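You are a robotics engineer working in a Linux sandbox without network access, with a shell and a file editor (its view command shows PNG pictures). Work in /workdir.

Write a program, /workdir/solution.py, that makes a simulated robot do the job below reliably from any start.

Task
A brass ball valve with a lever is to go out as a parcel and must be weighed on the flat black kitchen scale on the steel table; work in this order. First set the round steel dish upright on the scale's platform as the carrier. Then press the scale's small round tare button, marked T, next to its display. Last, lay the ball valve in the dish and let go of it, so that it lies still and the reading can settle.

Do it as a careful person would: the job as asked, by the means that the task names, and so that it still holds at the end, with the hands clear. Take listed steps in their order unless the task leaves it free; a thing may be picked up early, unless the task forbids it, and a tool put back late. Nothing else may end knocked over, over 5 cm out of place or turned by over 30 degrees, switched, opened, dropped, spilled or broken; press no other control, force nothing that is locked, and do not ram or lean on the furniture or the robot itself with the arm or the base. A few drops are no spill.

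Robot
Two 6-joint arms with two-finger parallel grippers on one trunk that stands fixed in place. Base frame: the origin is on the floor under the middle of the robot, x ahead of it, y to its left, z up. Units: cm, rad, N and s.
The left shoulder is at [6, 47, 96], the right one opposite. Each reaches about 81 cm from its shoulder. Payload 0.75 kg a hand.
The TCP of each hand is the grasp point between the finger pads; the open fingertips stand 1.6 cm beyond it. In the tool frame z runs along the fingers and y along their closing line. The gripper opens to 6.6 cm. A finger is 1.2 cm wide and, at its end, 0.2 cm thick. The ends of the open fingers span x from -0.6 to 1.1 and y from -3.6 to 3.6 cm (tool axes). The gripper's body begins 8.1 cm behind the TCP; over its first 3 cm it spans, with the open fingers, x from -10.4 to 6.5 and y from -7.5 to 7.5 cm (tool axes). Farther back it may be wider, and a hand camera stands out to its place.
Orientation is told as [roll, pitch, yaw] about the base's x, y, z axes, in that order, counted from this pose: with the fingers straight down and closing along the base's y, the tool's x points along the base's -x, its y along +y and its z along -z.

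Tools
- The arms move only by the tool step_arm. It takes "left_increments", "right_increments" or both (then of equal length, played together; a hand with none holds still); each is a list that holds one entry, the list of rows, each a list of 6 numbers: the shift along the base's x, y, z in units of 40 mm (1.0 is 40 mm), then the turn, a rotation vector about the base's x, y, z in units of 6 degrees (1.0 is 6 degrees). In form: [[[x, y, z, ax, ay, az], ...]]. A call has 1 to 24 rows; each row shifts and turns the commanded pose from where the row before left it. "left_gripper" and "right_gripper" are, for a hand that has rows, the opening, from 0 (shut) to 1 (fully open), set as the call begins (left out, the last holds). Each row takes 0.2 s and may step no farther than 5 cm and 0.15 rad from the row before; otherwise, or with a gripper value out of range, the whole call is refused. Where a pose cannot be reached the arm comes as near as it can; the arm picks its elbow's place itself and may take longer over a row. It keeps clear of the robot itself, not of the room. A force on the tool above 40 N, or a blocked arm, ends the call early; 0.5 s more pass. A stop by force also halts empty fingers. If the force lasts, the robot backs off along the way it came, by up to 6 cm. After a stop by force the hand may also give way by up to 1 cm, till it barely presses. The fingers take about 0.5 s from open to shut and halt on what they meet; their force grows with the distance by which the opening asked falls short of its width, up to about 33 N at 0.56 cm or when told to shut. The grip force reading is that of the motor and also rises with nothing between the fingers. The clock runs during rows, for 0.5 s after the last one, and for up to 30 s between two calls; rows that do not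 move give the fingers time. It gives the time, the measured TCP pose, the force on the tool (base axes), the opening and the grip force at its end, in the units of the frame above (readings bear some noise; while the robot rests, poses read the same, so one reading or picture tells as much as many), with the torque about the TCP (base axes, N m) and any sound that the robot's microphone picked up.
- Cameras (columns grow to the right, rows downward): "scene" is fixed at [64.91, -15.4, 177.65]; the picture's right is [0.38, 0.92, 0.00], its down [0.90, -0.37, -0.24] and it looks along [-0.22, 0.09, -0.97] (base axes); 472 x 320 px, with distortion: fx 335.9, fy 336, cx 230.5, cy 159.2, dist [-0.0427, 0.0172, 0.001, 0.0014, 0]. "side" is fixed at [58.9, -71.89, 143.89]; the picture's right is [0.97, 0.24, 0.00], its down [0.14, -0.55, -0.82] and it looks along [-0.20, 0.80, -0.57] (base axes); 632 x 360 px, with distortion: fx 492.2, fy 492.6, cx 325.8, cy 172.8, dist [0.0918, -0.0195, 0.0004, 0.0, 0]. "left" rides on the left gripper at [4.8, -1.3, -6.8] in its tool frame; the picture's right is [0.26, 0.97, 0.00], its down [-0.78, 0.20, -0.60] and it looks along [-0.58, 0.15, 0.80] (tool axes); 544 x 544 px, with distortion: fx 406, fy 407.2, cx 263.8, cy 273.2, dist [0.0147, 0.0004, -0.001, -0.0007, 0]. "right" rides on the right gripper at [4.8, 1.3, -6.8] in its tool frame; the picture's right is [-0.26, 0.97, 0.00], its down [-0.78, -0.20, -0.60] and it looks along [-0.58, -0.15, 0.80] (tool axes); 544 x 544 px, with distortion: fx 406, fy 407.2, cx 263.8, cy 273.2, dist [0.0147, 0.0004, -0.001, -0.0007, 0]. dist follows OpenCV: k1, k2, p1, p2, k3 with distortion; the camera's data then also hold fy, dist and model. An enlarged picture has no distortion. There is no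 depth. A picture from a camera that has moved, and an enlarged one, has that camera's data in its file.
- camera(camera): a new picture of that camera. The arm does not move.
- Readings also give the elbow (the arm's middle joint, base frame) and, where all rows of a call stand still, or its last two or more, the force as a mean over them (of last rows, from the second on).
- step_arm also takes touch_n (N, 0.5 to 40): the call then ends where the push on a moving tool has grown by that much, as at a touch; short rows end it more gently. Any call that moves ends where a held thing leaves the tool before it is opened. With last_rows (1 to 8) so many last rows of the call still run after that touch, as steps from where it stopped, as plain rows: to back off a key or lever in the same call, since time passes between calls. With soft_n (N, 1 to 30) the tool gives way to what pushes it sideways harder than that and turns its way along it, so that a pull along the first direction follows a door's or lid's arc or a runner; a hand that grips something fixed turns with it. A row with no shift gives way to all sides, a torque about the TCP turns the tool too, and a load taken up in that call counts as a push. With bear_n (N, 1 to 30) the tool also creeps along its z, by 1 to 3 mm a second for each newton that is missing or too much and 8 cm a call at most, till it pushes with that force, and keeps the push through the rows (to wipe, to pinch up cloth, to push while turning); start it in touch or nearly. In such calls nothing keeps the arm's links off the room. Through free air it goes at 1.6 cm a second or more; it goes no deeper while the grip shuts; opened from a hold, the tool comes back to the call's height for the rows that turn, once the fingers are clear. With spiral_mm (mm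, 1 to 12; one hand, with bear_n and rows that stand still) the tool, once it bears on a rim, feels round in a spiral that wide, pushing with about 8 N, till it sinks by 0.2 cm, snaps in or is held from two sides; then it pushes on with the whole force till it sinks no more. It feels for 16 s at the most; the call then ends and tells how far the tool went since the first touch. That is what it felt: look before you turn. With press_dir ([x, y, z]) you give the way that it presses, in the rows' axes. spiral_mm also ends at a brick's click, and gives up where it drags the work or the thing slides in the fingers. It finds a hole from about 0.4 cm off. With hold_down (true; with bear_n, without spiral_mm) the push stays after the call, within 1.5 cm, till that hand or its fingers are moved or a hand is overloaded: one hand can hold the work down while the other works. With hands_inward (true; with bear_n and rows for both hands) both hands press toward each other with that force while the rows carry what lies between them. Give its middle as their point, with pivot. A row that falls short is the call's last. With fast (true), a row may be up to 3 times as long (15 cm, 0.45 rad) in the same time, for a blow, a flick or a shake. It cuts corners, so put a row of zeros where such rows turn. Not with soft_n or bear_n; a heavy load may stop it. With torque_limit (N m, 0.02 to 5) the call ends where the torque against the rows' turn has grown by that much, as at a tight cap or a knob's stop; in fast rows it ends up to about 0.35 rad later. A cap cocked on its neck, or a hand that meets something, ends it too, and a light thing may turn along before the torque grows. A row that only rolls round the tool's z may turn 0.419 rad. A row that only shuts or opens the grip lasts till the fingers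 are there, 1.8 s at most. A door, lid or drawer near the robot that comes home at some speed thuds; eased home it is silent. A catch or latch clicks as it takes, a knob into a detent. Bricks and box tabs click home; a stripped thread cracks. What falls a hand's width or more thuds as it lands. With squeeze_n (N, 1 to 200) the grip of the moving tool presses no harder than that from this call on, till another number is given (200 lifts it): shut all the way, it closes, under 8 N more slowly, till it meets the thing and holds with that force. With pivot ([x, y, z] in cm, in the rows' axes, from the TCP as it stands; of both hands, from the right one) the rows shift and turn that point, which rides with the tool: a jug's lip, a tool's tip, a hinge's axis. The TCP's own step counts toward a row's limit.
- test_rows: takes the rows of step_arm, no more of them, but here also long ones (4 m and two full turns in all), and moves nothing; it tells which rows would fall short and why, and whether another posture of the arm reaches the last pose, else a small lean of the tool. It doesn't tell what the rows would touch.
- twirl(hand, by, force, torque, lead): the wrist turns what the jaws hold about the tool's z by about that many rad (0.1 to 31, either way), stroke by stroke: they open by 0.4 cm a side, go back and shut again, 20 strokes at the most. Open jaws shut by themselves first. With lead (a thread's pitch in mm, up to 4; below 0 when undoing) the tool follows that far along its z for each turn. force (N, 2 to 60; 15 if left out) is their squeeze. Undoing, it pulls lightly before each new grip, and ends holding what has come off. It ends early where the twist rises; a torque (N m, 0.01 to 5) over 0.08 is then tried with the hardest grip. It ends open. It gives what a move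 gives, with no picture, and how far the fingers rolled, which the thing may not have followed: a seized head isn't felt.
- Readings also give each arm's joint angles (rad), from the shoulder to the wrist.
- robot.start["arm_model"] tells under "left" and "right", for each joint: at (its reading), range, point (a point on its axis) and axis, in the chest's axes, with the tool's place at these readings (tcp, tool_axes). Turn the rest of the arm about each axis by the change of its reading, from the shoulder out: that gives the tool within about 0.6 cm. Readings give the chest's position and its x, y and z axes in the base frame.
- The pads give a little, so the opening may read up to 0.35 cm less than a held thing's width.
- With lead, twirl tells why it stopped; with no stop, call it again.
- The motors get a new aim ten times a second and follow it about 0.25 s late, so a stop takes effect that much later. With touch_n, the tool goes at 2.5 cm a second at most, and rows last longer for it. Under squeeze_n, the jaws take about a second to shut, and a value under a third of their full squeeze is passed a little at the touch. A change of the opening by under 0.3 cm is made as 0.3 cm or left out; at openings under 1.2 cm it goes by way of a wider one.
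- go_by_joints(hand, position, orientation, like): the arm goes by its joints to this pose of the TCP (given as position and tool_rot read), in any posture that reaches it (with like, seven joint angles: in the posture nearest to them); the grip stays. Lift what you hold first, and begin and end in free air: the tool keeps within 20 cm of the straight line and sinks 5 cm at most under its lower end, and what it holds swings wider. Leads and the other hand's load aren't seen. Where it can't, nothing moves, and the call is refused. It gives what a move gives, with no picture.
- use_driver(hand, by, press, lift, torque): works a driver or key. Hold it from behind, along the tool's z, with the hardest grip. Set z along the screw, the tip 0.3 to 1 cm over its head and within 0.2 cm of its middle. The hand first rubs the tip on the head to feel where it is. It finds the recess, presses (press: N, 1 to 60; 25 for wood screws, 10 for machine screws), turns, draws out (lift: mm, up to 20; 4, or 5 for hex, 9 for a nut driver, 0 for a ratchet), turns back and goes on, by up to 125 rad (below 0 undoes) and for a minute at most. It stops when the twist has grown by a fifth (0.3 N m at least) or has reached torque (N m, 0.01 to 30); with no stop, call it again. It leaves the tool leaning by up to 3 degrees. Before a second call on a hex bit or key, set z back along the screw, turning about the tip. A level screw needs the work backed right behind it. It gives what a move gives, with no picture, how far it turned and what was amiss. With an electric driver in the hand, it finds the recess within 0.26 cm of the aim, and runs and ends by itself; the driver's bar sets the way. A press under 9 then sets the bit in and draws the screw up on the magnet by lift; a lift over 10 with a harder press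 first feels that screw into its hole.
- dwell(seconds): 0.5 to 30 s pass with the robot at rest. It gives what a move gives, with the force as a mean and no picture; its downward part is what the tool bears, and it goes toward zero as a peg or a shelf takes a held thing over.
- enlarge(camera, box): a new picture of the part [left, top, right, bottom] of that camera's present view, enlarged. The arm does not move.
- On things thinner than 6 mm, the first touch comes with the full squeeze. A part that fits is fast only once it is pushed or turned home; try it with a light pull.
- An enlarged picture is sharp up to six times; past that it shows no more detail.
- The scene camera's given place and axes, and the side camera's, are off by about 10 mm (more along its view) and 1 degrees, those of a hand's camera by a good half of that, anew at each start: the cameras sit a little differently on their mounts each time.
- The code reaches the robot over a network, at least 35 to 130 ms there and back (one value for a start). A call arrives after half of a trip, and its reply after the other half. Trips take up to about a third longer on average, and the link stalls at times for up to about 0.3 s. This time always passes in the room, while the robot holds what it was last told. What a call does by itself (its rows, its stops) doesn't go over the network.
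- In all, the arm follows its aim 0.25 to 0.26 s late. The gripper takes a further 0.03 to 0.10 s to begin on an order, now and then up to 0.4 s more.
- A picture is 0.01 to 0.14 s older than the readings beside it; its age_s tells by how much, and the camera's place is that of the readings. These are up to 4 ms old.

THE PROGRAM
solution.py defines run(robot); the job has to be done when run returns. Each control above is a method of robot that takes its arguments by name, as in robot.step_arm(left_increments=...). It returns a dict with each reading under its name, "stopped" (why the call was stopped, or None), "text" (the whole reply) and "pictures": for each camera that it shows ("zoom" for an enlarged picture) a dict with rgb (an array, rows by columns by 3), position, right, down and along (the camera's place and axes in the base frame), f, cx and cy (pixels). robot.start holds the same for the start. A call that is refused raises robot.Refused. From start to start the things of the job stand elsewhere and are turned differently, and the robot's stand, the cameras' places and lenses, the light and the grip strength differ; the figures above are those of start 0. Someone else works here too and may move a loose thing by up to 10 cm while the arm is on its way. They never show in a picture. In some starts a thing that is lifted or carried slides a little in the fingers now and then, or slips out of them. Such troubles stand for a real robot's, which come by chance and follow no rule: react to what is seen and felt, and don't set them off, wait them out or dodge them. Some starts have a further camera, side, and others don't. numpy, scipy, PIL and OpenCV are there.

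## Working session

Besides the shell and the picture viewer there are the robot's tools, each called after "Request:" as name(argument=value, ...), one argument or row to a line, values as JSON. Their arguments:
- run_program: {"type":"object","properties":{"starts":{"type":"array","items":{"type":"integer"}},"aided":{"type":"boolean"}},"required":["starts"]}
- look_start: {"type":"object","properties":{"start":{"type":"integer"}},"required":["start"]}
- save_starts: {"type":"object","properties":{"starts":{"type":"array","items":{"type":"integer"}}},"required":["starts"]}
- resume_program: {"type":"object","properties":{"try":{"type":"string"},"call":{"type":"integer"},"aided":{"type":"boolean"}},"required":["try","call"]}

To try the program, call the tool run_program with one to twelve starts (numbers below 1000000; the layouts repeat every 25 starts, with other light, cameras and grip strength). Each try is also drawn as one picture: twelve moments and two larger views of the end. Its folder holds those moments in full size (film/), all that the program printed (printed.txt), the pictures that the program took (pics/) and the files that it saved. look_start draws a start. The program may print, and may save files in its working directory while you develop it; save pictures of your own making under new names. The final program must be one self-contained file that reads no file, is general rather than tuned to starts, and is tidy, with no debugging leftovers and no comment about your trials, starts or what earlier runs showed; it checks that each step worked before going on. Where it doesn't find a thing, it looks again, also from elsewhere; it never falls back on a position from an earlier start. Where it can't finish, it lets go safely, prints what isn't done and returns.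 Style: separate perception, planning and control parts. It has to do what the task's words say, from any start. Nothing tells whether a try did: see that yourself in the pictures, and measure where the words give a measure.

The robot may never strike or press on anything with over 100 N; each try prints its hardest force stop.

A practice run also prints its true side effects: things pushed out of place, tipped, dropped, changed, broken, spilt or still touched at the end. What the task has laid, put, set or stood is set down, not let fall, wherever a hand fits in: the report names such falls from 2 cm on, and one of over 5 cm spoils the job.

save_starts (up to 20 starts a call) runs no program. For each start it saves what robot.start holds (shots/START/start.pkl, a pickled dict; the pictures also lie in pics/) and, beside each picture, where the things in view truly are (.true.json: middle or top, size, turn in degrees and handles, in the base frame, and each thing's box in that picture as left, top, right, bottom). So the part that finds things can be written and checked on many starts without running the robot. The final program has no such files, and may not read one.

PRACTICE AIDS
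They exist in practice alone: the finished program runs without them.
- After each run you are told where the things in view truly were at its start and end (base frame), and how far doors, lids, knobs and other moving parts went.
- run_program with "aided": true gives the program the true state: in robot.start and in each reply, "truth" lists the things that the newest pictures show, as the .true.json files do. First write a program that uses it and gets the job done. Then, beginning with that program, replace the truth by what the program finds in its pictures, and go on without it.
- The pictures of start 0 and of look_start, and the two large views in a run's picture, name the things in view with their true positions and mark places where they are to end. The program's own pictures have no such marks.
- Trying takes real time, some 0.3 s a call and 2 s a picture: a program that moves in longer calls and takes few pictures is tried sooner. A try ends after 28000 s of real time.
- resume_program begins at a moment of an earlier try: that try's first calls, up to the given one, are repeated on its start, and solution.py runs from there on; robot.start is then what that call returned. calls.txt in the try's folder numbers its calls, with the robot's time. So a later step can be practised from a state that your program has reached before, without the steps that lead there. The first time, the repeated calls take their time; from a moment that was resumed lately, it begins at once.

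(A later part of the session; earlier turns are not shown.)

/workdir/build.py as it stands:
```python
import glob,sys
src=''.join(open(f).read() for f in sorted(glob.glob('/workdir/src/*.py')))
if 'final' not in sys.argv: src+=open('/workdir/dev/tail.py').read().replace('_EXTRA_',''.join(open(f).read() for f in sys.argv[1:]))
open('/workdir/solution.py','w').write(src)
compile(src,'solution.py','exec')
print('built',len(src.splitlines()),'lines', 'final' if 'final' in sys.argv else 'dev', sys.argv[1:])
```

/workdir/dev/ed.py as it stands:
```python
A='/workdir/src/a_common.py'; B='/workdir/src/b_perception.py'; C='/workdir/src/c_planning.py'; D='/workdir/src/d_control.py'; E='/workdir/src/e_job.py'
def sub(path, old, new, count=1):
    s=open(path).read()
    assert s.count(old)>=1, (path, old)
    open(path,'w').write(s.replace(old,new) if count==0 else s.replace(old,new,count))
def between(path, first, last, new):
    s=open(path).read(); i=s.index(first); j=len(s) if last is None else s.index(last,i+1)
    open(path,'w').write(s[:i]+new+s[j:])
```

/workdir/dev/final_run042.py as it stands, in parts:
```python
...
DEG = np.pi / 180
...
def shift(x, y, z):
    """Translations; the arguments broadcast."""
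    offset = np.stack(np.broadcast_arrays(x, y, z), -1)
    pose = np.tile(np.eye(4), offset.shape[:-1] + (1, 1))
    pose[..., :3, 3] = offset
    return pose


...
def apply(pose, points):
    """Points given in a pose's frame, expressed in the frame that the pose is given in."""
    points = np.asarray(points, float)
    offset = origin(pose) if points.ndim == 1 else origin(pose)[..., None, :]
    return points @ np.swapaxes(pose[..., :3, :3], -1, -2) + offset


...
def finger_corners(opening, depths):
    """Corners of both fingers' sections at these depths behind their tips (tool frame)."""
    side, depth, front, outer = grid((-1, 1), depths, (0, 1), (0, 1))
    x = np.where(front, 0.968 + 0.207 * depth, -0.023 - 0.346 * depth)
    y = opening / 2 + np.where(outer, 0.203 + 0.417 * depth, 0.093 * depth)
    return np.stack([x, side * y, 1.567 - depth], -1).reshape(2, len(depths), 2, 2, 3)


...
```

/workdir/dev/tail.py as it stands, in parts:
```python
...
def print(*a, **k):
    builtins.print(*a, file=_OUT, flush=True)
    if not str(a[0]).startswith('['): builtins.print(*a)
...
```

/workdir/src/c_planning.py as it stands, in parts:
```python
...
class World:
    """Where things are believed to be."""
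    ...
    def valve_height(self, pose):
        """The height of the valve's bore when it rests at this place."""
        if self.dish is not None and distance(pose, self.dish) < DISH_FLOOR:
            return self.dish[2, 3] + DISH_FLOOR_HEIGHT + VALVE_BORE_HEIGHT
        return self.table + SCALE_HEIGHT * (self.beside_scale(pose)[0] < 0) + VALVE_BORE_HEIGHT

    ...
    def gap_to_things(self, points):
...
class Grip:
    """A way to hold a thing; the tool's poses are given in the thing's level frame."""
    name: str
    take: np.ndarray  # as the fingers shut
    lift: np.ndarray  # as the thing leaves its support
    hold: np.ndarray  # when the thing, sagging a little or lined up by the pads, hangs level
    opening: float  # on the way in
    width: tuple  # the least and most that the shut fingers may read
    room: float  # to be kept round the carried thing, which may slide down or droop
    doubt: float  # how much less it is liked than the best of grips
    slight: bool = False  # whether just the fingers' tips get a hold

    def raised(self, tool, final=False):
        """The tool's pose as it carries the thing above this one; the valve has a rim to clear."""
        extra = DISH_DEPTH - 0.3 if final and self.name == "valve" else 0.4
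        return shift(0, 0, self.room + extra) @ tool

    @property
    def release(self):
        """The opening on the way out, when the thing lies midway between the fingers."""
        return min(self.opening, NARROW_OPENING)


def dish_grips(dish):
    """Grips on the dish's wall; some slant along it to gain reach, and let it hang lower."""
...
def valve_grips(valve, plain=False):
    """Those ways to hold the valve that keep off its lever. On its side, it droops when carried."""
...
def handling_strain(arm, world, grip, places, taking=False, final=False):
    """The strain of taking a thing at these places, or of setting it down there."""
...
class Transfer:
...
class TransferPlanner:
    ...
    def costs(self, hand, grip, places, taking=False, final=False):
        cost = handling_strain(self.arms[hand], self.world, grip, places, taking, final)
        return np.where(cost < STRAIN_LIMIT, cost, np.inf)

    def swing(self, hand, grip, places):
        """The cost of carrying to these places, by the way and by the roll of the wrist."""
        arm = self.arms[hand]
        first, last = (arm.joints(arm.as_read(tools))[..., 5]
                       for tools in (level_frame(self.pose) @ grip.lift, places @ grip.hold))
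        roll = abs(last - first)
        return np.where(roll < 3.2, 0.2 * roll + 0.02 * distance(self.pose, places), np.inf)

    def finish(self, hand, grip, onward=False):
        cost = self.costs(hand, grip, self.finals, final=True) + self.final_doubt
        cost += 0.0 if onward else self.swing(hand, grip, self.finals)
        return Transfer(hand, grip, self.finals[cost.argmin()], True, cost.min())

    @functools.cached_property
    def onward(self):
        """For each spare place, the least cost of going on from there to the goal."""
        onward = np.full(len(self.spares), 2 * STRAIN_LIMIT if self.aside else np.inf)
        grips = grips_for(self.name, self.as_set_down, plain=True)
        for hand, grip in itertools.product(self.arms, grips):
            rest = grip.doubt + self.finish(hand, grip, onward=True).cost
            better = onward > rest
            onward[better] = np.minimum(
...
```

View /workdir/runs/047_start46221/film.png

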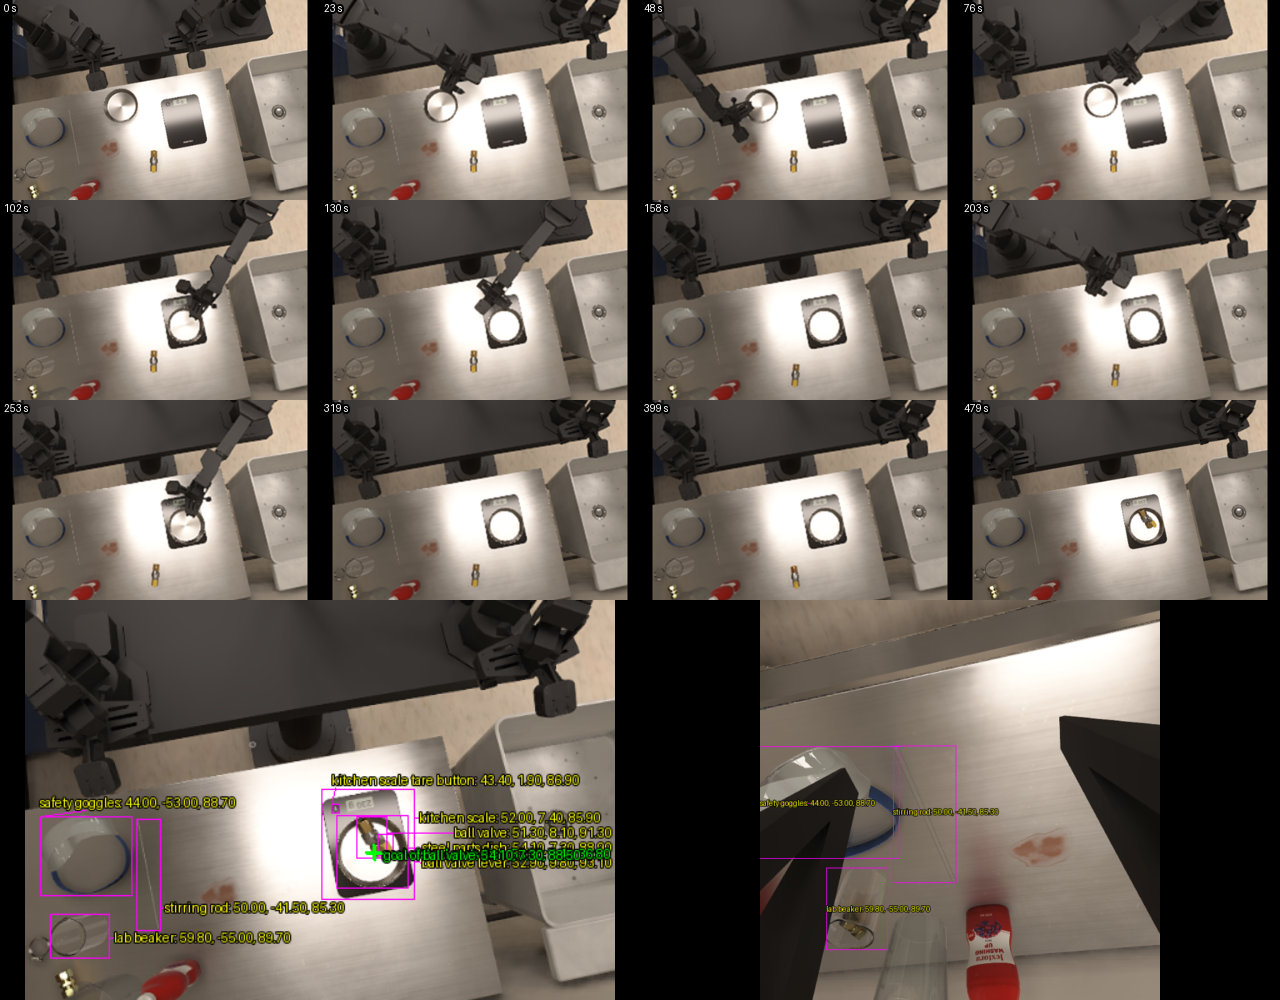

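```bash
cd /workdir && cat > dev/t_rim.py <<'EOF'
src=open('/workdir/dev/t_plan.py').read().split("if __name__")[0]; exec(src)
w=World(dish=shift(0,0,86.8),scale=shift(-1.8,0,86.8))
class Free:
    def strain(s,t,d=False): return np.zeros(len(t))
v=shift(0,0,86.75)
for g in valve_grips(v):
    lean=np.arccos(-g.hold[2,2])/DEG
    if g.opening!=6.6 or not np.allclose(g.take,g.hold) or lean<30 or g.hold[0,2]<0: continue
    out=''
    for along in (-.9,0,.9):
        place=shift(along,0,w.valve_height(w.dish)); tool=place@g.hold
        gaps=[]
        for op in (2.6,5.0):
            P=apply(tool,finger_corners(op,np.arange(0,7,.1)).reshape(-1,3)); r=np.linalg.norm(P[:,:2],axis=1); z=P[:,2]-86.8
            inside=r<6.1+(z-.3)*1.1/3.8
            d=w.gap_to_things(P); gaps.append(np.where(~inside&(z<4.1),z-4.1,d).min())
        out+='  | %.1f: cost %.1f true gap %.1f %.1f'%(along,handling_strain(Free(),w,g,place[None],final=True)[0],*gaps)
    print('x %.1f lean %.0f %s'%(g.hold[0,3],lean,'pinch' if g.slight else '     '),out)
EOF
python dev/t_rim.py
```

```text
x -3.1 lean 35         | -0.9: cost 12.6 true gap -0.0 -0.3  | 0.0: cost 5.2 true gap 0.5 0.1  | 0.9: cost 1.4 true gap 1.0 0.5
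x -3.2 lean 42         | -0.9: cost 10.0 true gap -0.2 -0.7  | 0.0: cost 7.0 true gap 0.1 -0.2  | 0.9: cost 3.0 true gap 0.5 0.1
x -3.2 lean 49         | -0.9: cost 13.0 true gap -0.7 -1.0  | 0.0: cost 9.0 true gap -0.2 -0.6  | 0.9: cost 7.9 true gap -0.0 -0.2
x -3.3 lean 56         | -0.9: cost 15.9 true gap -1.0 -1.3  | 0.0: cost 11.0 true gap -0.7 -1.0  | 0.9: cost 14.0 true gap -0.4 -0.6
x -0.1 lean 35         | -0.9: cost 1.2 true gap 1.6 1.1  | 0.0: cost 0.6 true gap 2.0 1.4  | 0.9: cost 0.7 true gap 2.4 1.8
x -0.2 lean 42         | -0.9: cost 3.3 true gap 1.0 0.6  | 0.0: cost 1.5 true gap 1.4 0.9  | 0.9: cost 4.1 true gap 1.8 1.3
x -0.3 lean 49         | -0.9: cost 8.9 true gap 0.4 0.1  | 0.0: cost 2.9 true gap 0.8 0.4  | 0.9: cost 12.2 true gap 1.1 0.7
x -0.4 lean 56         | -0.9: cost 15.6 true gap -0.1 -0.3  | 0.0: cost 4.6 true gap 0.1 -0.2  | 0.9: cost 8.7 true gap 0.4 0.0
x -3.4 lean 42 pinch   | -0.9: cost 11.3 true gap -0.1 -0.2  | 0.0: cost 7.6 true gap 0.4 0.0  | 0.9: cost 1.9 true gap 0.8 0.4
x -3.6 lean 49 pinch   | -0.9: cost 14.8 true gap -0.3 -0.7  | 0.0: cost 11.9 true gap -0.1 -0.2  | 0.9: cost 4.3 true gap 0.3 -0.0
x -3.7 lean 56 pinch   | -0.9: cost 9.8 true gap -0.8 -1.0  | 0.0: cost 15.4 true gap -0.4 -0.7  | 0.9: cost 10.3 true gap -0.1 -0.4
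x -3.8 lean 60 pinch   | -0.9: cost 8.0 true gap -1.0 -1.2  | 0.0: cost 12.7 true gap -0.8 -1.0  | 0.9: cost 7.8 true gap -0.5 -0.7
x -3.9 lean 42 pinch   | -0.9: cost 9.5 true gap -0.2 -0.6  | 0.0: cost 15.3 true gap 0.1 -0.2  | 0.9: cost 4.1 true gap 0.6 0.2
x -4.1 lean 49 pinch   | -0.9: cost 10.5 true gap -0.6 -0.9  | 0.0: cost 10.2 true gap -0.1 -0.4  | 0.9: cost 6.4 true gap 0.1 -0.2
x -4.2 lean 56 pinch   | -0.9: cost 12.4 true gap -1.0 -1.2  | 0.0: cost 13.6 true gap -0.6 -0.9  | 0.9: cost 9.3 true gap -0.3 -0.5
x -4.3 lean 60 pinch   | -0.9: cost 13.5 true gap -1.2 -1.3  | 0.0: cost 16.3 true gap -0.9 -1.1  | 0.9: cost 11.3 true gap -0.6 -0.8
```

```bash
cd /workdir && cat > /tmp/e.py <<'EOF'
exec(open('/workdir/dev/ed.py').read())
sub(C,'''    @property
    def release(self):''','''    @property
    def steep(self):
        """Whether the fingers point down steeply enough to reach over the dish's rim."""
        return self.hold[2, 2] < -np.cos(45 * DEG)

    @property
    def release(self):''')
between(C,'    def finish(self','    @functools.cached_property','''    def finish(self, hand, grip, onward=False):
        cost = np.full(len(self.finals), np.inf)
        if grip.steep:
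            cost = self.costs(hand, grip, self.finals, final=True) + self.final_doubt
            cost += 0.0 if onward else self.swing(hand, grip, self.finals)
        return Transfer(hand, grip, self.finals[cost.argmin()], True, cost.min())

''')
EOF
python /tmp/e.py && awk 'length>100' src/*.py; python build.py; python dev/t_plan.py $(seq 0 24) | grep -v "   dish\|contact" | cut -c1-150
```

```text
built 1931 lines dev []
== 0 scale [52.  11.2 86.8] yaw 0 dish [ 39.5 -23.2  85. ] yaw 0 valve [ 70.8  -18.    86.75] yaw -175
doubt 2.3    valve right at [ 3.57 -0.    1.03] lean 49 askew 0 open 6.6 -> [42.1  -4.6  86.75] yaw -60 final False cost 2.6 1.6s
doubt 1.7    valve left at [-0.06  0.    0.65] lean 28 askew 0 open 6.6 -> [53.8 11.2 89.8] yaw -40 final True cost 2.2 1.0s
== 1 scale [52.  13.4 86.8] yaw 0 dish [ 40.8 -11.1  85. ] yaw 0 valve [ 65.5  -14.4   86.75] yaw 15
doubt 0.5    valve right at [-3.17  0.    0.61] lean 42 askew 0 open 6.6 -> [45.4  -2.51 86.75] yaw -15 final False cost 0.9 1.7s
doubt 0.2    valve left at [-3.01  0.    0.65] lean 28 askew 0 open 6.6 -> [54.7 13.4 89.8] yaw 0 final True cost 0.7 1.0s
== 2 scale [52.  23.4 86.8] yaw 0 dish [38.7 -8.  85. ] yaw 0 valve [61.6   7.3  86.75] yaw -44
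doubt 2.6    valve left at [-0.21 -0.04  0.61] lean 42 askew 10 open 6.6 -> [53.8 23.4 89.8] yaw 10 final True cost 4.2 0.7s
== 3 scale [57.   8.  86.8] yaw 0 dish [ 41.3 -21.8  85. ] yaw 0 valve [ 75.   -17.4   86.75] yaw 46
doubt 1.3    valve right at [-3.23  0.05  0.58] lean 49 askew -10 open 6.6 -> [43.9  -7.2  86.75] yaw -30 final False cost 5.3 1.5s
doubt 0.4    valve left at [-3.09  0.    0.63] lean 35 askew 0 open 6.6 -> [59.65  7.69 89.8 ] yaw -20 final True cost 0.7 0.9s
== 4 scale [52.  11.2 86.8] yaw 0 dish [ 41.6 -22.7  85. ] yaw 0 valve [ 58.4  -30.    86.75] yaw -1
doubt 0.1    valve right at [-2.93  0.    0.65] lean 21 askew 0 open 6.6 -> [42.2  -4.25 86.75] yaw -15 final False cost 0.3 2.7s
doubt 0.2    valve left at [-3.01  0.    0.65] lean 28 askew 0 open 6.6 -> [54.7 11.2 89.8] yaw 0 final True cost 0.7 1.5s
== 5 scale [48.  13.  86.8] yaw 0 dish [ 38.1 -20.4  85. ] yaw 0 valve [61.4  -9.7  86.75] yaw -156
doubt 1.9    valve right at [ 3.09 -0.    0.63] lean 35 askew 0 open 6.6 -> [42.7  -3.8  86.75] yaw -60 final False cost 2.2 2.0s
doubt 0.1    valve left at [-2.93  0.    0.65] lean 21 askew 0 open 6.6 -> [50.49 12.42 89.8 ] yaw -40 final True cost 0.4 1.2s
== 6 scale [52.  15.6 86.8] yaw 0 dish [48.3 -4.9 85. ] yaw 0 valve [ 66.3  -13.3   86.75] yaw -120
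doubt 2.5    valve right at [ 3.33 -0.03  1.03] lean 49 askew -10 open 6.6 -> [44.9  -1.55 86.75] yaw -75 final False cost 2.7 1.3s
doubt 0.1    valve left at [-2.93  0.    0.65] lean 21 askew 0 open 6.6 -> [54.25 14.82 89.8 ] yaw -60 final True cost 0.5 0.9s
== 7 scale [52.   8.9 86.8] yaw 0 dish [ 43.7 -15.1  85. ] yaw 0 valve [67.8  -7.7  86.75] yaw 125
   valve SPIN right from [-4.55 -0.   -0.2 ] to [ 2.03  4.21 -0.2 ] lean 58 cost 5.7 3.9s
doubt 0.7    valve right at [-3.24  0.    0.58] lean 49 askew 0 open 6.6 -> [42.3  -6.5  86.75] yaw -30 final False cost 2.0 2.3s
doubt 0.2    valve left at [-3.01  0.    0.65] lean 28 askew 0 open 6.6 -> [54.69  8.74 89.8 ] yaw -10 final True cost 0.7 1.5s
== 8 scale [48.3  8.  86.8] yaw 0 dish [ 37.5 -25.8  85. ] yaw 0 valve [ 65.7  -12.1   86.75] yaw 27
doubt 0.5    valve right at [-3.17  0.    0.61] lean 42 askew 0 open 6.6 -> [50.68  8.69 89.8 ] yaw 50 final True cost 1.0 1.9s
== 9 scale [52.   8.  86.8] yaw 0 dish [ 49.  -17.3  85. ] yaw 0 valve [ 71.2  -18.6   86.75] yaw -136
doubt 2.3    valve right at [ 3.57 -0.    1.03] lean 49 askew 0 open 6.6 -> [45.   -8.7  86.75] yaw -60 final False cost 2.8 2.4s
doubt 0.4    valve left at [-3.09  0.    0.63] lean 35 askew 0 open 6.6 -> [54.38  7.31 89.8 ] yaw -50 final True cost 0.8 1.4s
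== 10 scale [57.  21.7 86.8] yaw 0 dish [44.1  0.9 85. ] yaw 0 valve [ 53.2  -12.4   86.75] yaw 29
doubt 0.2    valve right at [-3.01  0.    0.65] lean 28 askew 0 open 6.6 -> [42.7   3.35 86.75] yaw 15 final False cost 0.4 2.8s
doubt 1.7    valve left at [-0.06  0.    0.65] lean 28 askew 0 open 6.6 -> [58.8 21.7 89.8] yaw 20 final True cost 2.2 1.5s
== 11 scale [63.   8.  86.8] yaw 0 dish [ 42.5 -14.9  85. ] yaw 0 valve [ 60.3  -15.5   86.75] yaw 102
doubt 2.9    valve right at [-2.87 -0.    1.13] lean 42 askew -20 open 6.6 -> [47.1  -4.3  86.75] yaw -15 final False cost 3.8 1.4s
doubt 0.5    valve left at [-3.17  0.    0.61] lean 42 askew 0 open 6.6 -> [65.58  7.55 89.8 ] yaw -30 final True cost 0.9 1.3s
== 12 scale [52.  11.8 86.8] yaw 0 dish [ 45.8 -11.5  85. ] yaw 0 valve [ 66.5  -14.1   86.75] yaw 12
doubt 0.5    valve right at [-3.17  0.    0.61] lean 42 askew 0 open 6.6 -> [44.4  -2.9  86.75] yaw -15 final False cost 0.9 1.7s
doubt 0.2    valve left at [-3.01  0.    0.65] lean 28 askew 0 open 6.6 -> [54.7 11.8 89.8] yaw 0 final True cost 0.8 1.1s
== 13 scale [58.1  8.  86.8] yaw 0 dish [ 48.1 -18.5  85. ] yaw 0 valve [ 75.3  -17.5   86.75] yaw 83
   valve SPIN right from [-4.55 -0.   -0.2 ] to [-0.95  3.95 -0.2 ] lean 52 cost 6.6 3.7s
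doubt 0.7    valve right at [-3.24  0.    0.58] lean 49 askew 0 open 6.6 -> [44.7  -7.9  86.75] yaw -30 final False cost 5.2 1.5s
doubt 0.4    valve left at [-3.09  0.    0.63] lean 35 askew 0 open 6.6 -> [60.75  7.69 89.8 ] yaw -20 final True cost 0.9 1.4s
== 14 scale [52.  19.  86.8] yaw 0 dish [40.3  1.  85. ] yaw 0 valve [ 55.5  -11.1   86.75] yaw -33
doubt 1.3    valve right at [-3.23 -0.05  0.58] lean 49 askew 10 open 6.6 -> [40.9   4.66 86.75] yaw 0 final False cost 1.8 1.8s
doubt 0.0    valve left at [-2.77  0.    0.63] lean 7 askew 0 open 6.6 -> [53.8 19.  89.8] yaw 20 final True cost 0.3 1.0s
== 15 scale [52.  16.  86.8] yaw 0 dish [ 40.9 -13.1  85. ] yaw 0 valve [ 74.1  -15.7   86.75] yaw 42
   valve SPIN right from [-4.55 -0.   -0.2 ] to [-3.4   2.22 -0.2 ] lean 52 cost 5.9 3.1s
doubt 0.7    valve right at [-3.24  0.    0.58] lean 49 askew 0 open 6.6 -> [45.5   1.5  86.75] yaw 0 final False cost 4.9 1.3s
doubt 1.7    valve left at [-0.06  0.    0.65] lean 28 askew 0 open 6.6 -> [53.8 16.  89.8] yaw 10 final True cost 2.4 0.9s
== 16 scale [48.7 18.  86.8] yaw 0 dish [45.3 -5.5 85. ] yaw 0 valve [65.1  -7.5  86.75] yaw 53
doubt 0.7    valve right at [-3.24  0.    0.58] lean 49 askew 0 open 6.6 -> [41.7   1.1  86.75] yaw 105 final False cost 1.2 1.6s
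doubt 1.6    valve left at [-0.1   0.    0.64] lean 14 askew 0 open 6.6 -> [50.5 18.  89.8] yaw 120 final True cost 2.2 0.7s
== 17 scale [52.  21.8 86.8] yaw 0 dish [37.7 -5.6 85. ] yaw 0 valve [ 56.1  -13.2   86.75] yaw -88
doubt 2.1    valve right at [ 3.4  -0.    1.13] lean 42 askew 0 open 6.6 -> [40.3   4.55 86.75] yaw -75 final False cost 2.3 1.5s
doubt 0.0    valve left at [-2.7  0.   0.6] lean 0 askew 0 open 6.6 -> [53.8 21.8 89.8] yaw -50 final True cost 0.5 0.9s
== 18 scale [52.  28.6 86.8] yaw 0 dish [39.8 -4.8 85. ] yaw 0 valve [62.6  -5.3  86.75] yaw 162
doubt 4.1    valve right at [2.68 0.09 1.03] lean 49 askew 30 open 6.6 -> [42.4   7.8  86.75] yaw -90 final False cost 5.0 1.4s
doubt 0.0    valve left at [-2.7  0.   0.6] lean 0 askew 0 open 6.6 -> [53.8 28.6 89.8] yaw -60 final True cost 0.3 1.2s
== 19 scale [52.  23.8 86.8] yaw 0 dish [40.7 -5.3 85. ] yaw 0 valve [62.3  -4.4  86.75] yaw 37
doubt 0.5    valve right at [-3.17  0.    0.61] lean 42 askew 0 open 6.6 -> [43.3   5.3  86.75] yaw 90 final False cost 1.1 1.8s
doubt 1.6    valve left at [-0.1   0.    0.64] lean 14 askew 0 open 6.6 -> [53.8 23.8 89.8] yaw 110 final True cost 1.8 0.9s
== 20 scale [52.  27.4 86.8] yaw 0 dish [49.2 -5.  85. ] yaw 0 valve [64.    8.9  86.75] yaw 2
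doubt 1.1    valve left at [-3.16  0.04  0.61] lean 42 askew -10 open 6.6 -> [54.69 27.56 89.8 ] yaw 10 final True cost 1.9 1.4s
== 21 scale [52.   7.4 86.8] yaw 0 dish [ 40.6 -18.4  85. ] yaw 0 valve [66.2  -8.5  86.75] yaw -12
doubt 3.1    valve right at [-3.22 -0.1   0.58] lean 49 askew 20 open 6.6 -> [39.2  -5.8  86.75] yaw -30 final False cost 4.4 1.9s
doubt 0.1    valve left at [-2.93  0.    0.65] lean 21 askew 0 open 6.6 -> [54.58  6.95 89.8 ] yaw -30 final True cost 0.6 1.4s
== 22 scale [59.8  8.  86.8] yaw 0 dish [ 39.7 -17.1  85. ] yaw 0 valve [ 68.3  -10.3   86.75] yaw 0
doubt 1.3    valve right at [-3.23 -0.05  0.58] lean 49 askew 10 open 6.6 -> [44.3  -4.5  86.75] yaw -15 final False cost 2.4 1.3s
doubt 0.4    valve left at [-3.09  0.    0.63] lean 35 askew 0 open 6.6 -> [62.38  7.55 89.8 ] yaw -30 final True cost 0.8 1.1s
== 23 scale [57.4 18.  86.8] yaw 0 dish [ 44.4 -14.6  85. ] yaw 0 valve [65.4   3.3  86.75] yaw -120
doubt 2.7    valve right at [ 3.49 -0.06  0.92] lean 56 askew -10 open 6.6 -> [45.    2.   86.75] yaw -75 final False cost 9.3 3.6s
doubt 0.1    valve left at [-2.85  0.    0.64] lean 14 askew 0 open 6.6 -> [59.2 18.  89.8] yaw -40 final True cost 0.4 1.0s
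== 24 scale [52.   2.5 86.8] yaw 0 dish [ 45.6 -23.8  85. ] yaw 0 valve [ 71.8  -30.9   86.75] yaw -52
   valve SPIN right from [-4.55  0.   -0.2 ] to [-2.29 -3.24 -0.2 ] lean 41 cost 1.8 3.5s
doubt 0.5    valve right at [-3.17  0.    0.61] lean 42 askew 0 open 6.6 -> [54.58  2.95 89.8 ] yaw 30 final True cost 0.9 1.4s
```

Request:
run_program(
  starts=[200,206,209,211,217,218,223,448,207],
  aided=true,
)

```text
start 200: the program ran to its end; ended at 277 s after 159 calls; force stops 0; side effects: none; picture: runs/048_start200/film.png
truly, at the start (base frame, cm): steel parts dish middle [39.5, -23.2, 87.1], turned -26.0 degrees; kitchen scale pan top [53.8, 11.2, 86.8], turned -90.0 degrees; kitchen scale tare button middle [43.4, 5.7, 86.9], slid to -0.0 (shut 0.0, open 0.2); ball valve middle [70.8, -18.0, 87.2], turned -175.0 degrees; stirring rod middle [50.0, -36.5, 85.3], turned 4.0 degrees; kitchen scale middle [52.0, 11.2, 85.9], turned -90.0 degrees; safety goggles middle [44.0, -48.0, 88.7], turned -70.0 degrees; lab beaker middle [59.8, -50.0, 89.7], turned 0.0 degrees; washing-up liquid middle [72.0, -32.8, 96.2], turned -90.0 degrees; ball valve lever middle [69.3, -18.1, 89.8], turned to 0.0 degrees (shut 90.0, open 0.0); measuring jug middle [76.5, -45.0, 92.2], turned 0.0 degrees; fluxed brass coupling middle [70.0, -56.0, 86.4], turned 15.0 degrees; hose clip middle [62.0, -62.0, 85.6], turned 70.0 degrees
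truly, at the end (base frame, cm): steel parts dish middle [54.3, 11.7, 88.9], turned 19.0 degrees; kitchen scale pan top [53.8, 11.2, 86.8], turned -90.0 degrees; kitchen scale tare button middle [43.4, 5.7, 86.9], slid to -0.0 (shut 0.0, open 0.2); ball valve middle [54.2, 11.7, 90.4], turned -22.0 degrees; safety goggles middle [44.0, -48.0, 88.7], turned -70.0 degrees; stirring rod middle [50.0, -36.5, 85.3], turned 4.0 degrees; ball valve lever middle [55.6, 11.1, 93.0], turned to 0.0 degrees (shut 90.0, open 0.0); kitchen scale middle [52.0, 11.2, 85.9], turned -90.0 degrees; lab beaker middle [59.8, -50.0, 89.7], turned 0.0 degrees
truly, parts that move: kitchen scale tare button slides from 0 (shut) to 2 (open) mm: -0 at the start, -0 to 2 on the way, -0 at the end; ball valve lever turns from 90 (shut) to 0 (open) degrees: 0 at the start, 0 to 0 on the way, 0 at the end
   !! heard 81 click
Setback: the valve is not where it was seen
Done: the valve lies in the dish on the tared scale.
calls 159 clock 276.8 stops 0

start 206: the program ran to its end; ended at 199 s after 123 calls; force stops 0; side effects: none; picture: runs/048_start206/film.png
truly, at the start (base frame, cm): steel parts dish middle [48.3, -4.9, 87.1], turned 131.0 degrees; kitchen scale pan top [53.8, 15.6, 86.8], turned -90.0 degrees; kitchen scale tare button middle [43.4, 10.1, 86.9], slid to -0.0 (shut 0.0, open 0.2); ball valve middle [66.3, -13.3, 87.2], turned -120.0 degrees; kitchen scale middle [52.0, 15.6, 85.9], turned -90.0 degrees; ball valve lever middle [65.6, -14.6, 89.8], turned to 0.0 degrees (shut 90.0, open 0.0)
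truly, at the end (base frame, cm): steel parts dish middle [53.3, 14.9, 88.9], turned 151.0 degrees; kitchen scale pan top [53.8, 15.6, 86.8], turned -90.0 degrees; kitchen scale tare button middle [43.4, 10.1, 86.9], slid to -0.0 (shut 0.0, open 0.2); ball valve middle [53.7, 14.1, 90.4], turned -52.0 degrees; stirring rod middle [50.0, -46.5, 85.3], turned 4.0 degrees; safety goggles middle [44.0, -58.0, 88.7], turned -70.0 degrees; ball valve lever middle [54.7, 12.9, 93.0], turned to 0.0 degrees (shut 90.0, open 0.0); kitchen scale middle [52.0, 15.6, 85.9], turned -90.0 degrees
truly, parts that move: kitchen scale tare button slides from 0 (shut) to 2 (open) mm: -0 at the start, -0 to 2 on the way, -0 at the end; ball valve lever turns from 90 (shut) to 0 (open) degrees: 0 at the start, 0 to 0 on the way, 0 at the end
   !! heard 54 click
Done: the valve lies in the dish on the tared scale.
calls 123 clock 198.9 stops 0

start 209: the program ran to its end; ended at 276 s after 166 calls; force stops 0; side effects: none; picture: runs/048_start209/film.png
truly, at the start (base frame, cm): steel parts dish middle [49.0, -17.3, 87.1], turned -138.0 degrees; kitchen scale pan top [53.8, 8.0, 86.8], turned -90.0 degrees; kitchen scale tare button middle [43.4, 2.5, 86.9], slid to -0.0 (shut 0.0, open 0.2); ball valve middle [71.2, -18.6, 87.2], turned -136.0 degrees; kitchen scale middle [52.0, 8.0, 85.9], turned -90.0 degrees
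truly, at the end (base frame, cm): steel parts dish middle [54.2, 8.4, 88.9], turned -108.0 degrees; kitchen scale pan top [53.8, 8.0, 86.8], turned -90.0 degrees; kitchen scale tare button middle [43.4, 2.5, 86.9], slid to -0.0 (shut 0.0, open 0.2); ball valve middle [54.3, 8.1, 90.4], turned -41.0 degrees; stirring rod middle [50.0, -56.5, 85.3], turned 4.0 degrees; ball valve lever middle [55.5, 7.1, 93.0], turned to 0.0 degrees (shut 90.0, open 0.0); kitchen scale middle [52.0, 8.0, 85.9], turned -90.0 degrees; safety goggles middle [44.0, -68.0, 88.7], turned -70.0 degrees
truly, parts that move: kitchen scale tare button slides from 0 (shut) to 2 (open) mm: -0 at the start, -0 to 2 on the way, -0 at the end; ball valve lever turns from 90 (shut) to 0 (open) degrees: 0 at the start, 0 to 0 on the way, 0 at the end
Setback: the dish is not where it was seen
   !! heard 93 click
Done: the valve lies in the dish on the tared scale.
calls 166 clock 276.1 stops 0

start 211: the program ran to its end; ended at 264 s after 151 calls; force stops 0; side effects: none; picture: runs/048_start211/film.png
truly, at the start (base frame, cm): steel parts dish middle [42.5, -14.9, 87.1], turned -161.0 degrees; kitchen scale pan top [64.8, 8.0, 86.8], turned -90.0 degrees; kitchen scale tare button middle [54.4, 2.5, 86.9], slid to -0.0 (shut 0.0, open 0.2); ball valve middle [60.3, -15.5, 87.2], turned 102.0 degrees; ball valve lever middle [60.0, -14.0, 89.8], turned to 0.0 degrees (shut 90.0, open 0.0); stirring rod middle [50.0, -46.5, 85.3], turned 4.0 degrees; safety goggles middle [44.0, -58.0, 88.7], turned -70.0 degrees; kitchen scale middle [63.0, 8.0, 85.9], turned -90.0 degrees
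truly, at the end (base frame, cm): steel parts dish middle [65.1, 7.6, 88.9], turned -145.0 degrees; kitchen scale pan top [64.8, 8.0, 86.8], turned -90.0 degrees; kitchen scale tare button middle [54.4, 2.5, 86.9], slid to -0.0 (shut 0.0, open 0.2); ball valve middle [66.0, 7.0, 90.4], turned -31.0 degrees; stirring rod middle [50.0, -46.5, 85.3], turned 4.0 degrees; safety goggles middle [44.0, -58.0, 88.7], turned -70.0 degrees
truly, parts that move: kitchen scale tare button slides from 0 (shut) to 2 (open) mm: -0 at the start, -0 to 2 on the way, -0 at the end; ball valve lever turns from 90 (shut) to 0 (open) degrees: 0 at the start, 0 to 0 on the way, 0 at the end
   !! heard 82 click
Done: the valve lies in the dish on the tared scale.
calls 151 clock 263.9 stops 0

start 217: the program ran to its end; ended at 217 s after 123 calls; force stops 0; side effects: none; picture: runs/048_start217/film.png
truly, at the start (base frame, cm): steel parts dish middle [37.7, -5.6, 87.1], turned 12.0 degrees; kitchen scale pan top [53.8, 21.8, 86.8], turned -90.0 degrees; kitchen scale tare button middle [43.4, 16.3, 86.9], slid to -0.0 (shut 0.0, open 0.2); ball valve middle [56.1, -13.2, 87.2], turned -88.0 degrees; kitchen scale middle [52.0, 21.8, 85.9], turned -90.0 degrees; ball valve lever middle [56.2, -14.7, 89.8], turned to 0.0 degrees (shut 90.0, open 0.0); stirring rod middle [50.0, -36.5, 85.3], turned 4.0 degrees
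truly, at the end (base frame, cm): steel parts dish middle [54.2, 22.7, 88.9], turned 50.0 degrees; kitchen scale pan top [53.8, 21.8, 86.8], turned -90.0 degrees; kitchen scale tare button middle [43.4, 16.3, 86.9], slid to -0.0 (shut 0.0, open 0.2); ball valve middle [54.5, 22.9, 90.4], turned -59.0 degrees; safety goggles middle [44.0, -48.0, 88.7], turned -70.0 degrees; stirring rod middle [50.0, -36.5, 85.3], turned 4.0 degrees; ball valve lever middle [55.3, 21.6, 93.0], turned to 0.0 degrees (shut 90.0, open 0.0); kitchen scale middle [52.0, 21.8, 85.9], turned -90.0 degrees; lab beaker middle [59.8, -50.0, 89.7], turned 0.0 degrees
truly, parts that move: kitchen scale tare button slides from 0 (shut) to 2 (open) mm: -0 at the start, -0 to 2 on the way, -0 at the end; ball valve lever turns from 90 (shut) to 0 (open) degrees: 0 at the start, 0 to 0 on the way, 0 at the end
   !! heard 54 click
Done: the valve lies in the dish on the tared scale.
calls 123 clock 216.3 stops 0

start 218: the program ran to its end; ended at 196 s after 118 calls; force stops 0; side effects: none; picture: runs/048_start218/film.png
truly, at the start (base frame, cm): steel parts dish middle [39.8, -4.8, 87.1], turned 93.0 degrees; kitchen scale pan top [53.8, 28.6, 86.8], turned -90.0 degrees; kitchen scale tare button middle [43.4, 23.1, 86.9], slid to -0.0 (shut 0.0, open 0.2); ball valve middle [62.6, -5.3, 87.2], turned 162.0 degrees; kitchen scale middle [52.0, 28.6, 85.9], turned -90.0 degrees; ball valve lever middle [61.2, -4.8, 89.8], turned to 0.0 degrees (shut 90.0, open 0.0); stirring rod middle [50.0, -31.5, 85.3], turned 4.0 degrees; safety goggles middle [44.0, -43.0, 88.7], turned -70.0 degrees
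truly, at the end (base frame, cm): steel parts dish middle [54.1, 29.0, 88.9], turned 133.0 degrees; kitchen scale pan top [53.8, 28.6, 86.8], turned -90.0 degrees; kitchen scale tare button middle [43.4, 23.1, 86.9], slid to -0.0 (shut 0.0, open 0.2); ball valve middle [54.3, 28.9, 90.4], turned -60.0 degrees; safety goggles middle [44.0, -43.0, 88.7], turned -70.0 degrees; ball valve lever middle [55.0, 27.6, 93.0], turned to 0.0 degrees (shut 90.0, open 0.0); stirring rod middle [50.0, -31.5, 85.3], turned 4.0 degrees; kitchen scale middle [52.0, 28.6, 85.9], turned -90.0 degrees; lab beaker middle [59.8, -45.0, 89.7], turned 0.0 degrees; copper elbow middle [46.0, -65.0, 86.2], turned -160.0 degrees
truly, parts that move: kitchen scale tare button slides from 0 (shut) to 2 (open) mm: -0 at the start, -0 to 2.1 on the way, -0 at the end; ball valve lever turns from 90 (shut) to 0 (open) degrees: 0 at the start, 0 to 0 on the way, 0 at the end
   !! heard 53 click
Done: the valve lies in the dish on the tared scale.
calls 118 clock 195.5 stops 0

start 223: the program ran to its end; ended at 428 s after 250 calls; force stops 0; side effects: none; picture: runs/048_start223/film.png
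truly, at the start (base frame, cm): steel parts dish middle [44.4, -14.6, 87.1], turned 34.0 degrees; kitchen scale pan top [59.2, 18.0, 86.8], turned -90.0 degrees; kitchen scale tare button middle [48.8, 12.5, 86.9], slid to -0.0 (shut 0.0, open 0.2); ball valve middle [65.4, 3.3, 87.2], turned -120.0 degrees; kitchen scale middle [57.4, 18.0, 85.9], turned -90.0 degrees; stirring rod middle [50.0, -36.5, 85.3], turned 4.0 degrees; ball valve lever middle [64.6, 2.0, 89.8], turned to 0.0 degrees (shut 90.0, open 0.0); safety goggles middle [44.0, -48.0, 88.7], turned -70.0 degrees
truly, at the end (base frame, cm): steel parts dish middle [59.5, 17.6, 88.9], turned 32.0 degrees; kitchen scale pan top [59.2, 18.0, 86.8], turned -90.0 degrees; kitchen scale tare button middle [48.8, 12.5, 86.9], slid to -0.0 (shut 0.0, open 0.2); ball valve middle [59.7, 17.6, 90.4], turned -20.0 degrees; safety goggles middle [44.0, -48.0, 88.7], turned -70.0 degrees; stirring rod middle [50.0, -36.5, 85.3], turned 4.0 degrees; ball valve lever middle [61.1, 17.0, 93.0], turned to 0.0 degrees (shut 90.0, open 0.0); kitchen scale middle [57.4, 18.0, 85.9], turned -90.0 degrees; lab beaker middle [59.8, -50.0, 89.7], turned 0.0 degrees
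truly, parts that move: kitchen scale tare button slides from 0 (shut) to 2 (open) mm: -0 at the start, -0 to 2 on the way, -0 at the end; ball valve lever turns from 90 (shut) to 0 (open) degrees: 0 at the start, 0 to 0 on the way, 0 at the end
   !! heard 81 click
Setback: the left arm was held up: stopped in row 19 (left hand): the held thing left the tool; the commanded pose is now the measured one
   !! heard 210 click
Done: the valve lies in the dish on the tared scale.
calls 250 clock 428.3 stops 1

start 448: the program ran to its end; ended at 291 s after 158 calls; force stops 0; side effects: none; picture: runs/048_start448/film.png
truly, at the start (base frame, cm): steel parts dish middle [44.4, -14.6, 87.1], turned 34.0 degrees; kitchen scale pan top [59.2, 18.0, 86.8], turned -90.0 degrees; kitchen scale tare button middle [48.8, 12.5, 86.9], slid to -0.0 (shut 0.0, open 0.2); ball valve middle [65.4, 3.3, 87.2], turned -120.0 degrees; kitchen scale middle [57.4, 18.0, 85.9], turned -90.0 degrees; stirring rod middle [50.0, -36.5, 85.3], turned 4.0 degrees; ball valve lever middle [64.6, 2.0, 89.8], turned to 0.0 degrees (shut 90.0, open 0.0); safety goggles middle [44.0, -48.0, 88.7], turned -70.0 degrees
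truly, at the end (base frame, cm): steel parts dish middle [58.9, 17.0, 88.9], turned 66.0 degrees; kitchen scale pan top [59.2, 18.0, 86.8], turned -90.0 degrees; kitchen scale tare button middle [48.8, 12.5, 86.9], slid to -0.0 (shut 0.0, open 0.2); ball valve middle [59.0, 17.0, 90.4], turned -50.0 degrees; safety goggles middle [44.0, -48.0, 88.7], turned -70.0 degrees; stirring rod middle [50.0, -36.5, 85.3], turned 4.0 degrees; ball valve lever middle [60.0, 15.8, 93.0], turned to 0.0 degrees (shut 90.0, open 0.0); kitchen scale middle [57.4, 18.0, 85.9], turned -90.0 degrees; lab beaker middle [59.8, -50.0, 89.7], turned 0.0 degrees
truly, parts that move: kitchen scale tare button slides from 0 (shut) to 2 (open) mm: -0 at the start, -0 to 2 on the way, -0 at the end; ball valve lever turns from 90 (shut) to 0 (open) degrees: 0 at the start, 0 to 0 on the way, 0 at the end
   !! heard 82 click
Setback: the valve is not where it was seen
Done: the valve lies in the dish on the tared scale.
calls 158 clock 290.5 stops 0

start 207: the program ran to its end; ended at 455 s after 256 calls; force stops 0; side effects: none; picture: runs/048_start207/film.png
truly, at the start (base frame, cm): steel parts dish middle [43.7, -15.1, 87.1], turned -55.0 degrees; kitchen scale pan top [53.8, 8.9, 86.8], turned -90.0 degrees; kitchen scale tare button middle [43.4, 3.4, 86.9], slid to -0.0 (shut 0.0, open 0.2); ball valve middle [67.8, -7.7, 87.2], turned 125.0 degrees; kitchen scale middle [52.0, 8.9, 85.9], turned -90.0 degrees; ball valve lever middle [66.9, -6.5, 89.8], turned to 0.0 degrees (shut 90.0, open 0.0)
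truly, at the end (base frame, cm): steel parts dish middle [53.6, 8.9, 88.9], turned -56.0 degrees; kitchen scale pan top [53.8, 9.0, 86.8], turned -91.0 degrees; kitchen scale tare button middle [43.3, 3.6, 86.9], slid to -0.0 (shut 0.0, open 0.2); ball valve middle [54.9, 9.5, 89.8], turned 134.0 degrees; ball valve lever middle [55.7, 12.2, 89.1], turned to 0.6 degrees (shut 90.0, open 0.0); stirring rod middle [50.0, -56.5, 85.3], turned 4.0 degrees; kitchen scale middle [52.0, 9.0, 85.9], turned -91.0 degrees; safety goggles middle [44.0, -68.0, 88.7], turned -70.0 degrees
truly, parts that move: kitchen scale tare button slides from 0 (shut) to 2 (open) mm: -0 at the start, -0 to 2 on the way, -0 at the end; ball valve lever turns from 90 (shut) to 0 (open) degrees: 0 at the start, 0 to 0.6 on the way, 0.6 at the end
   !! heard 82 click
Setback: the left arm was held up: stopped in row 11 (left hand): the held thing left the tool; the commanded pose is now the measured one
   !! heard 167 click
Setback: the left arm was held up: stopped in row 13 (left hand): the held thing left the tool; the commanded pose is now the measured one
   !! heard 186 click
Setback: the valve is not where it was seen
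Setback: the fingers did not shut on the valve as they should
Done: the valve lies in the dish on the tared scale.
calls 256 clock 455.2 stops 2
```

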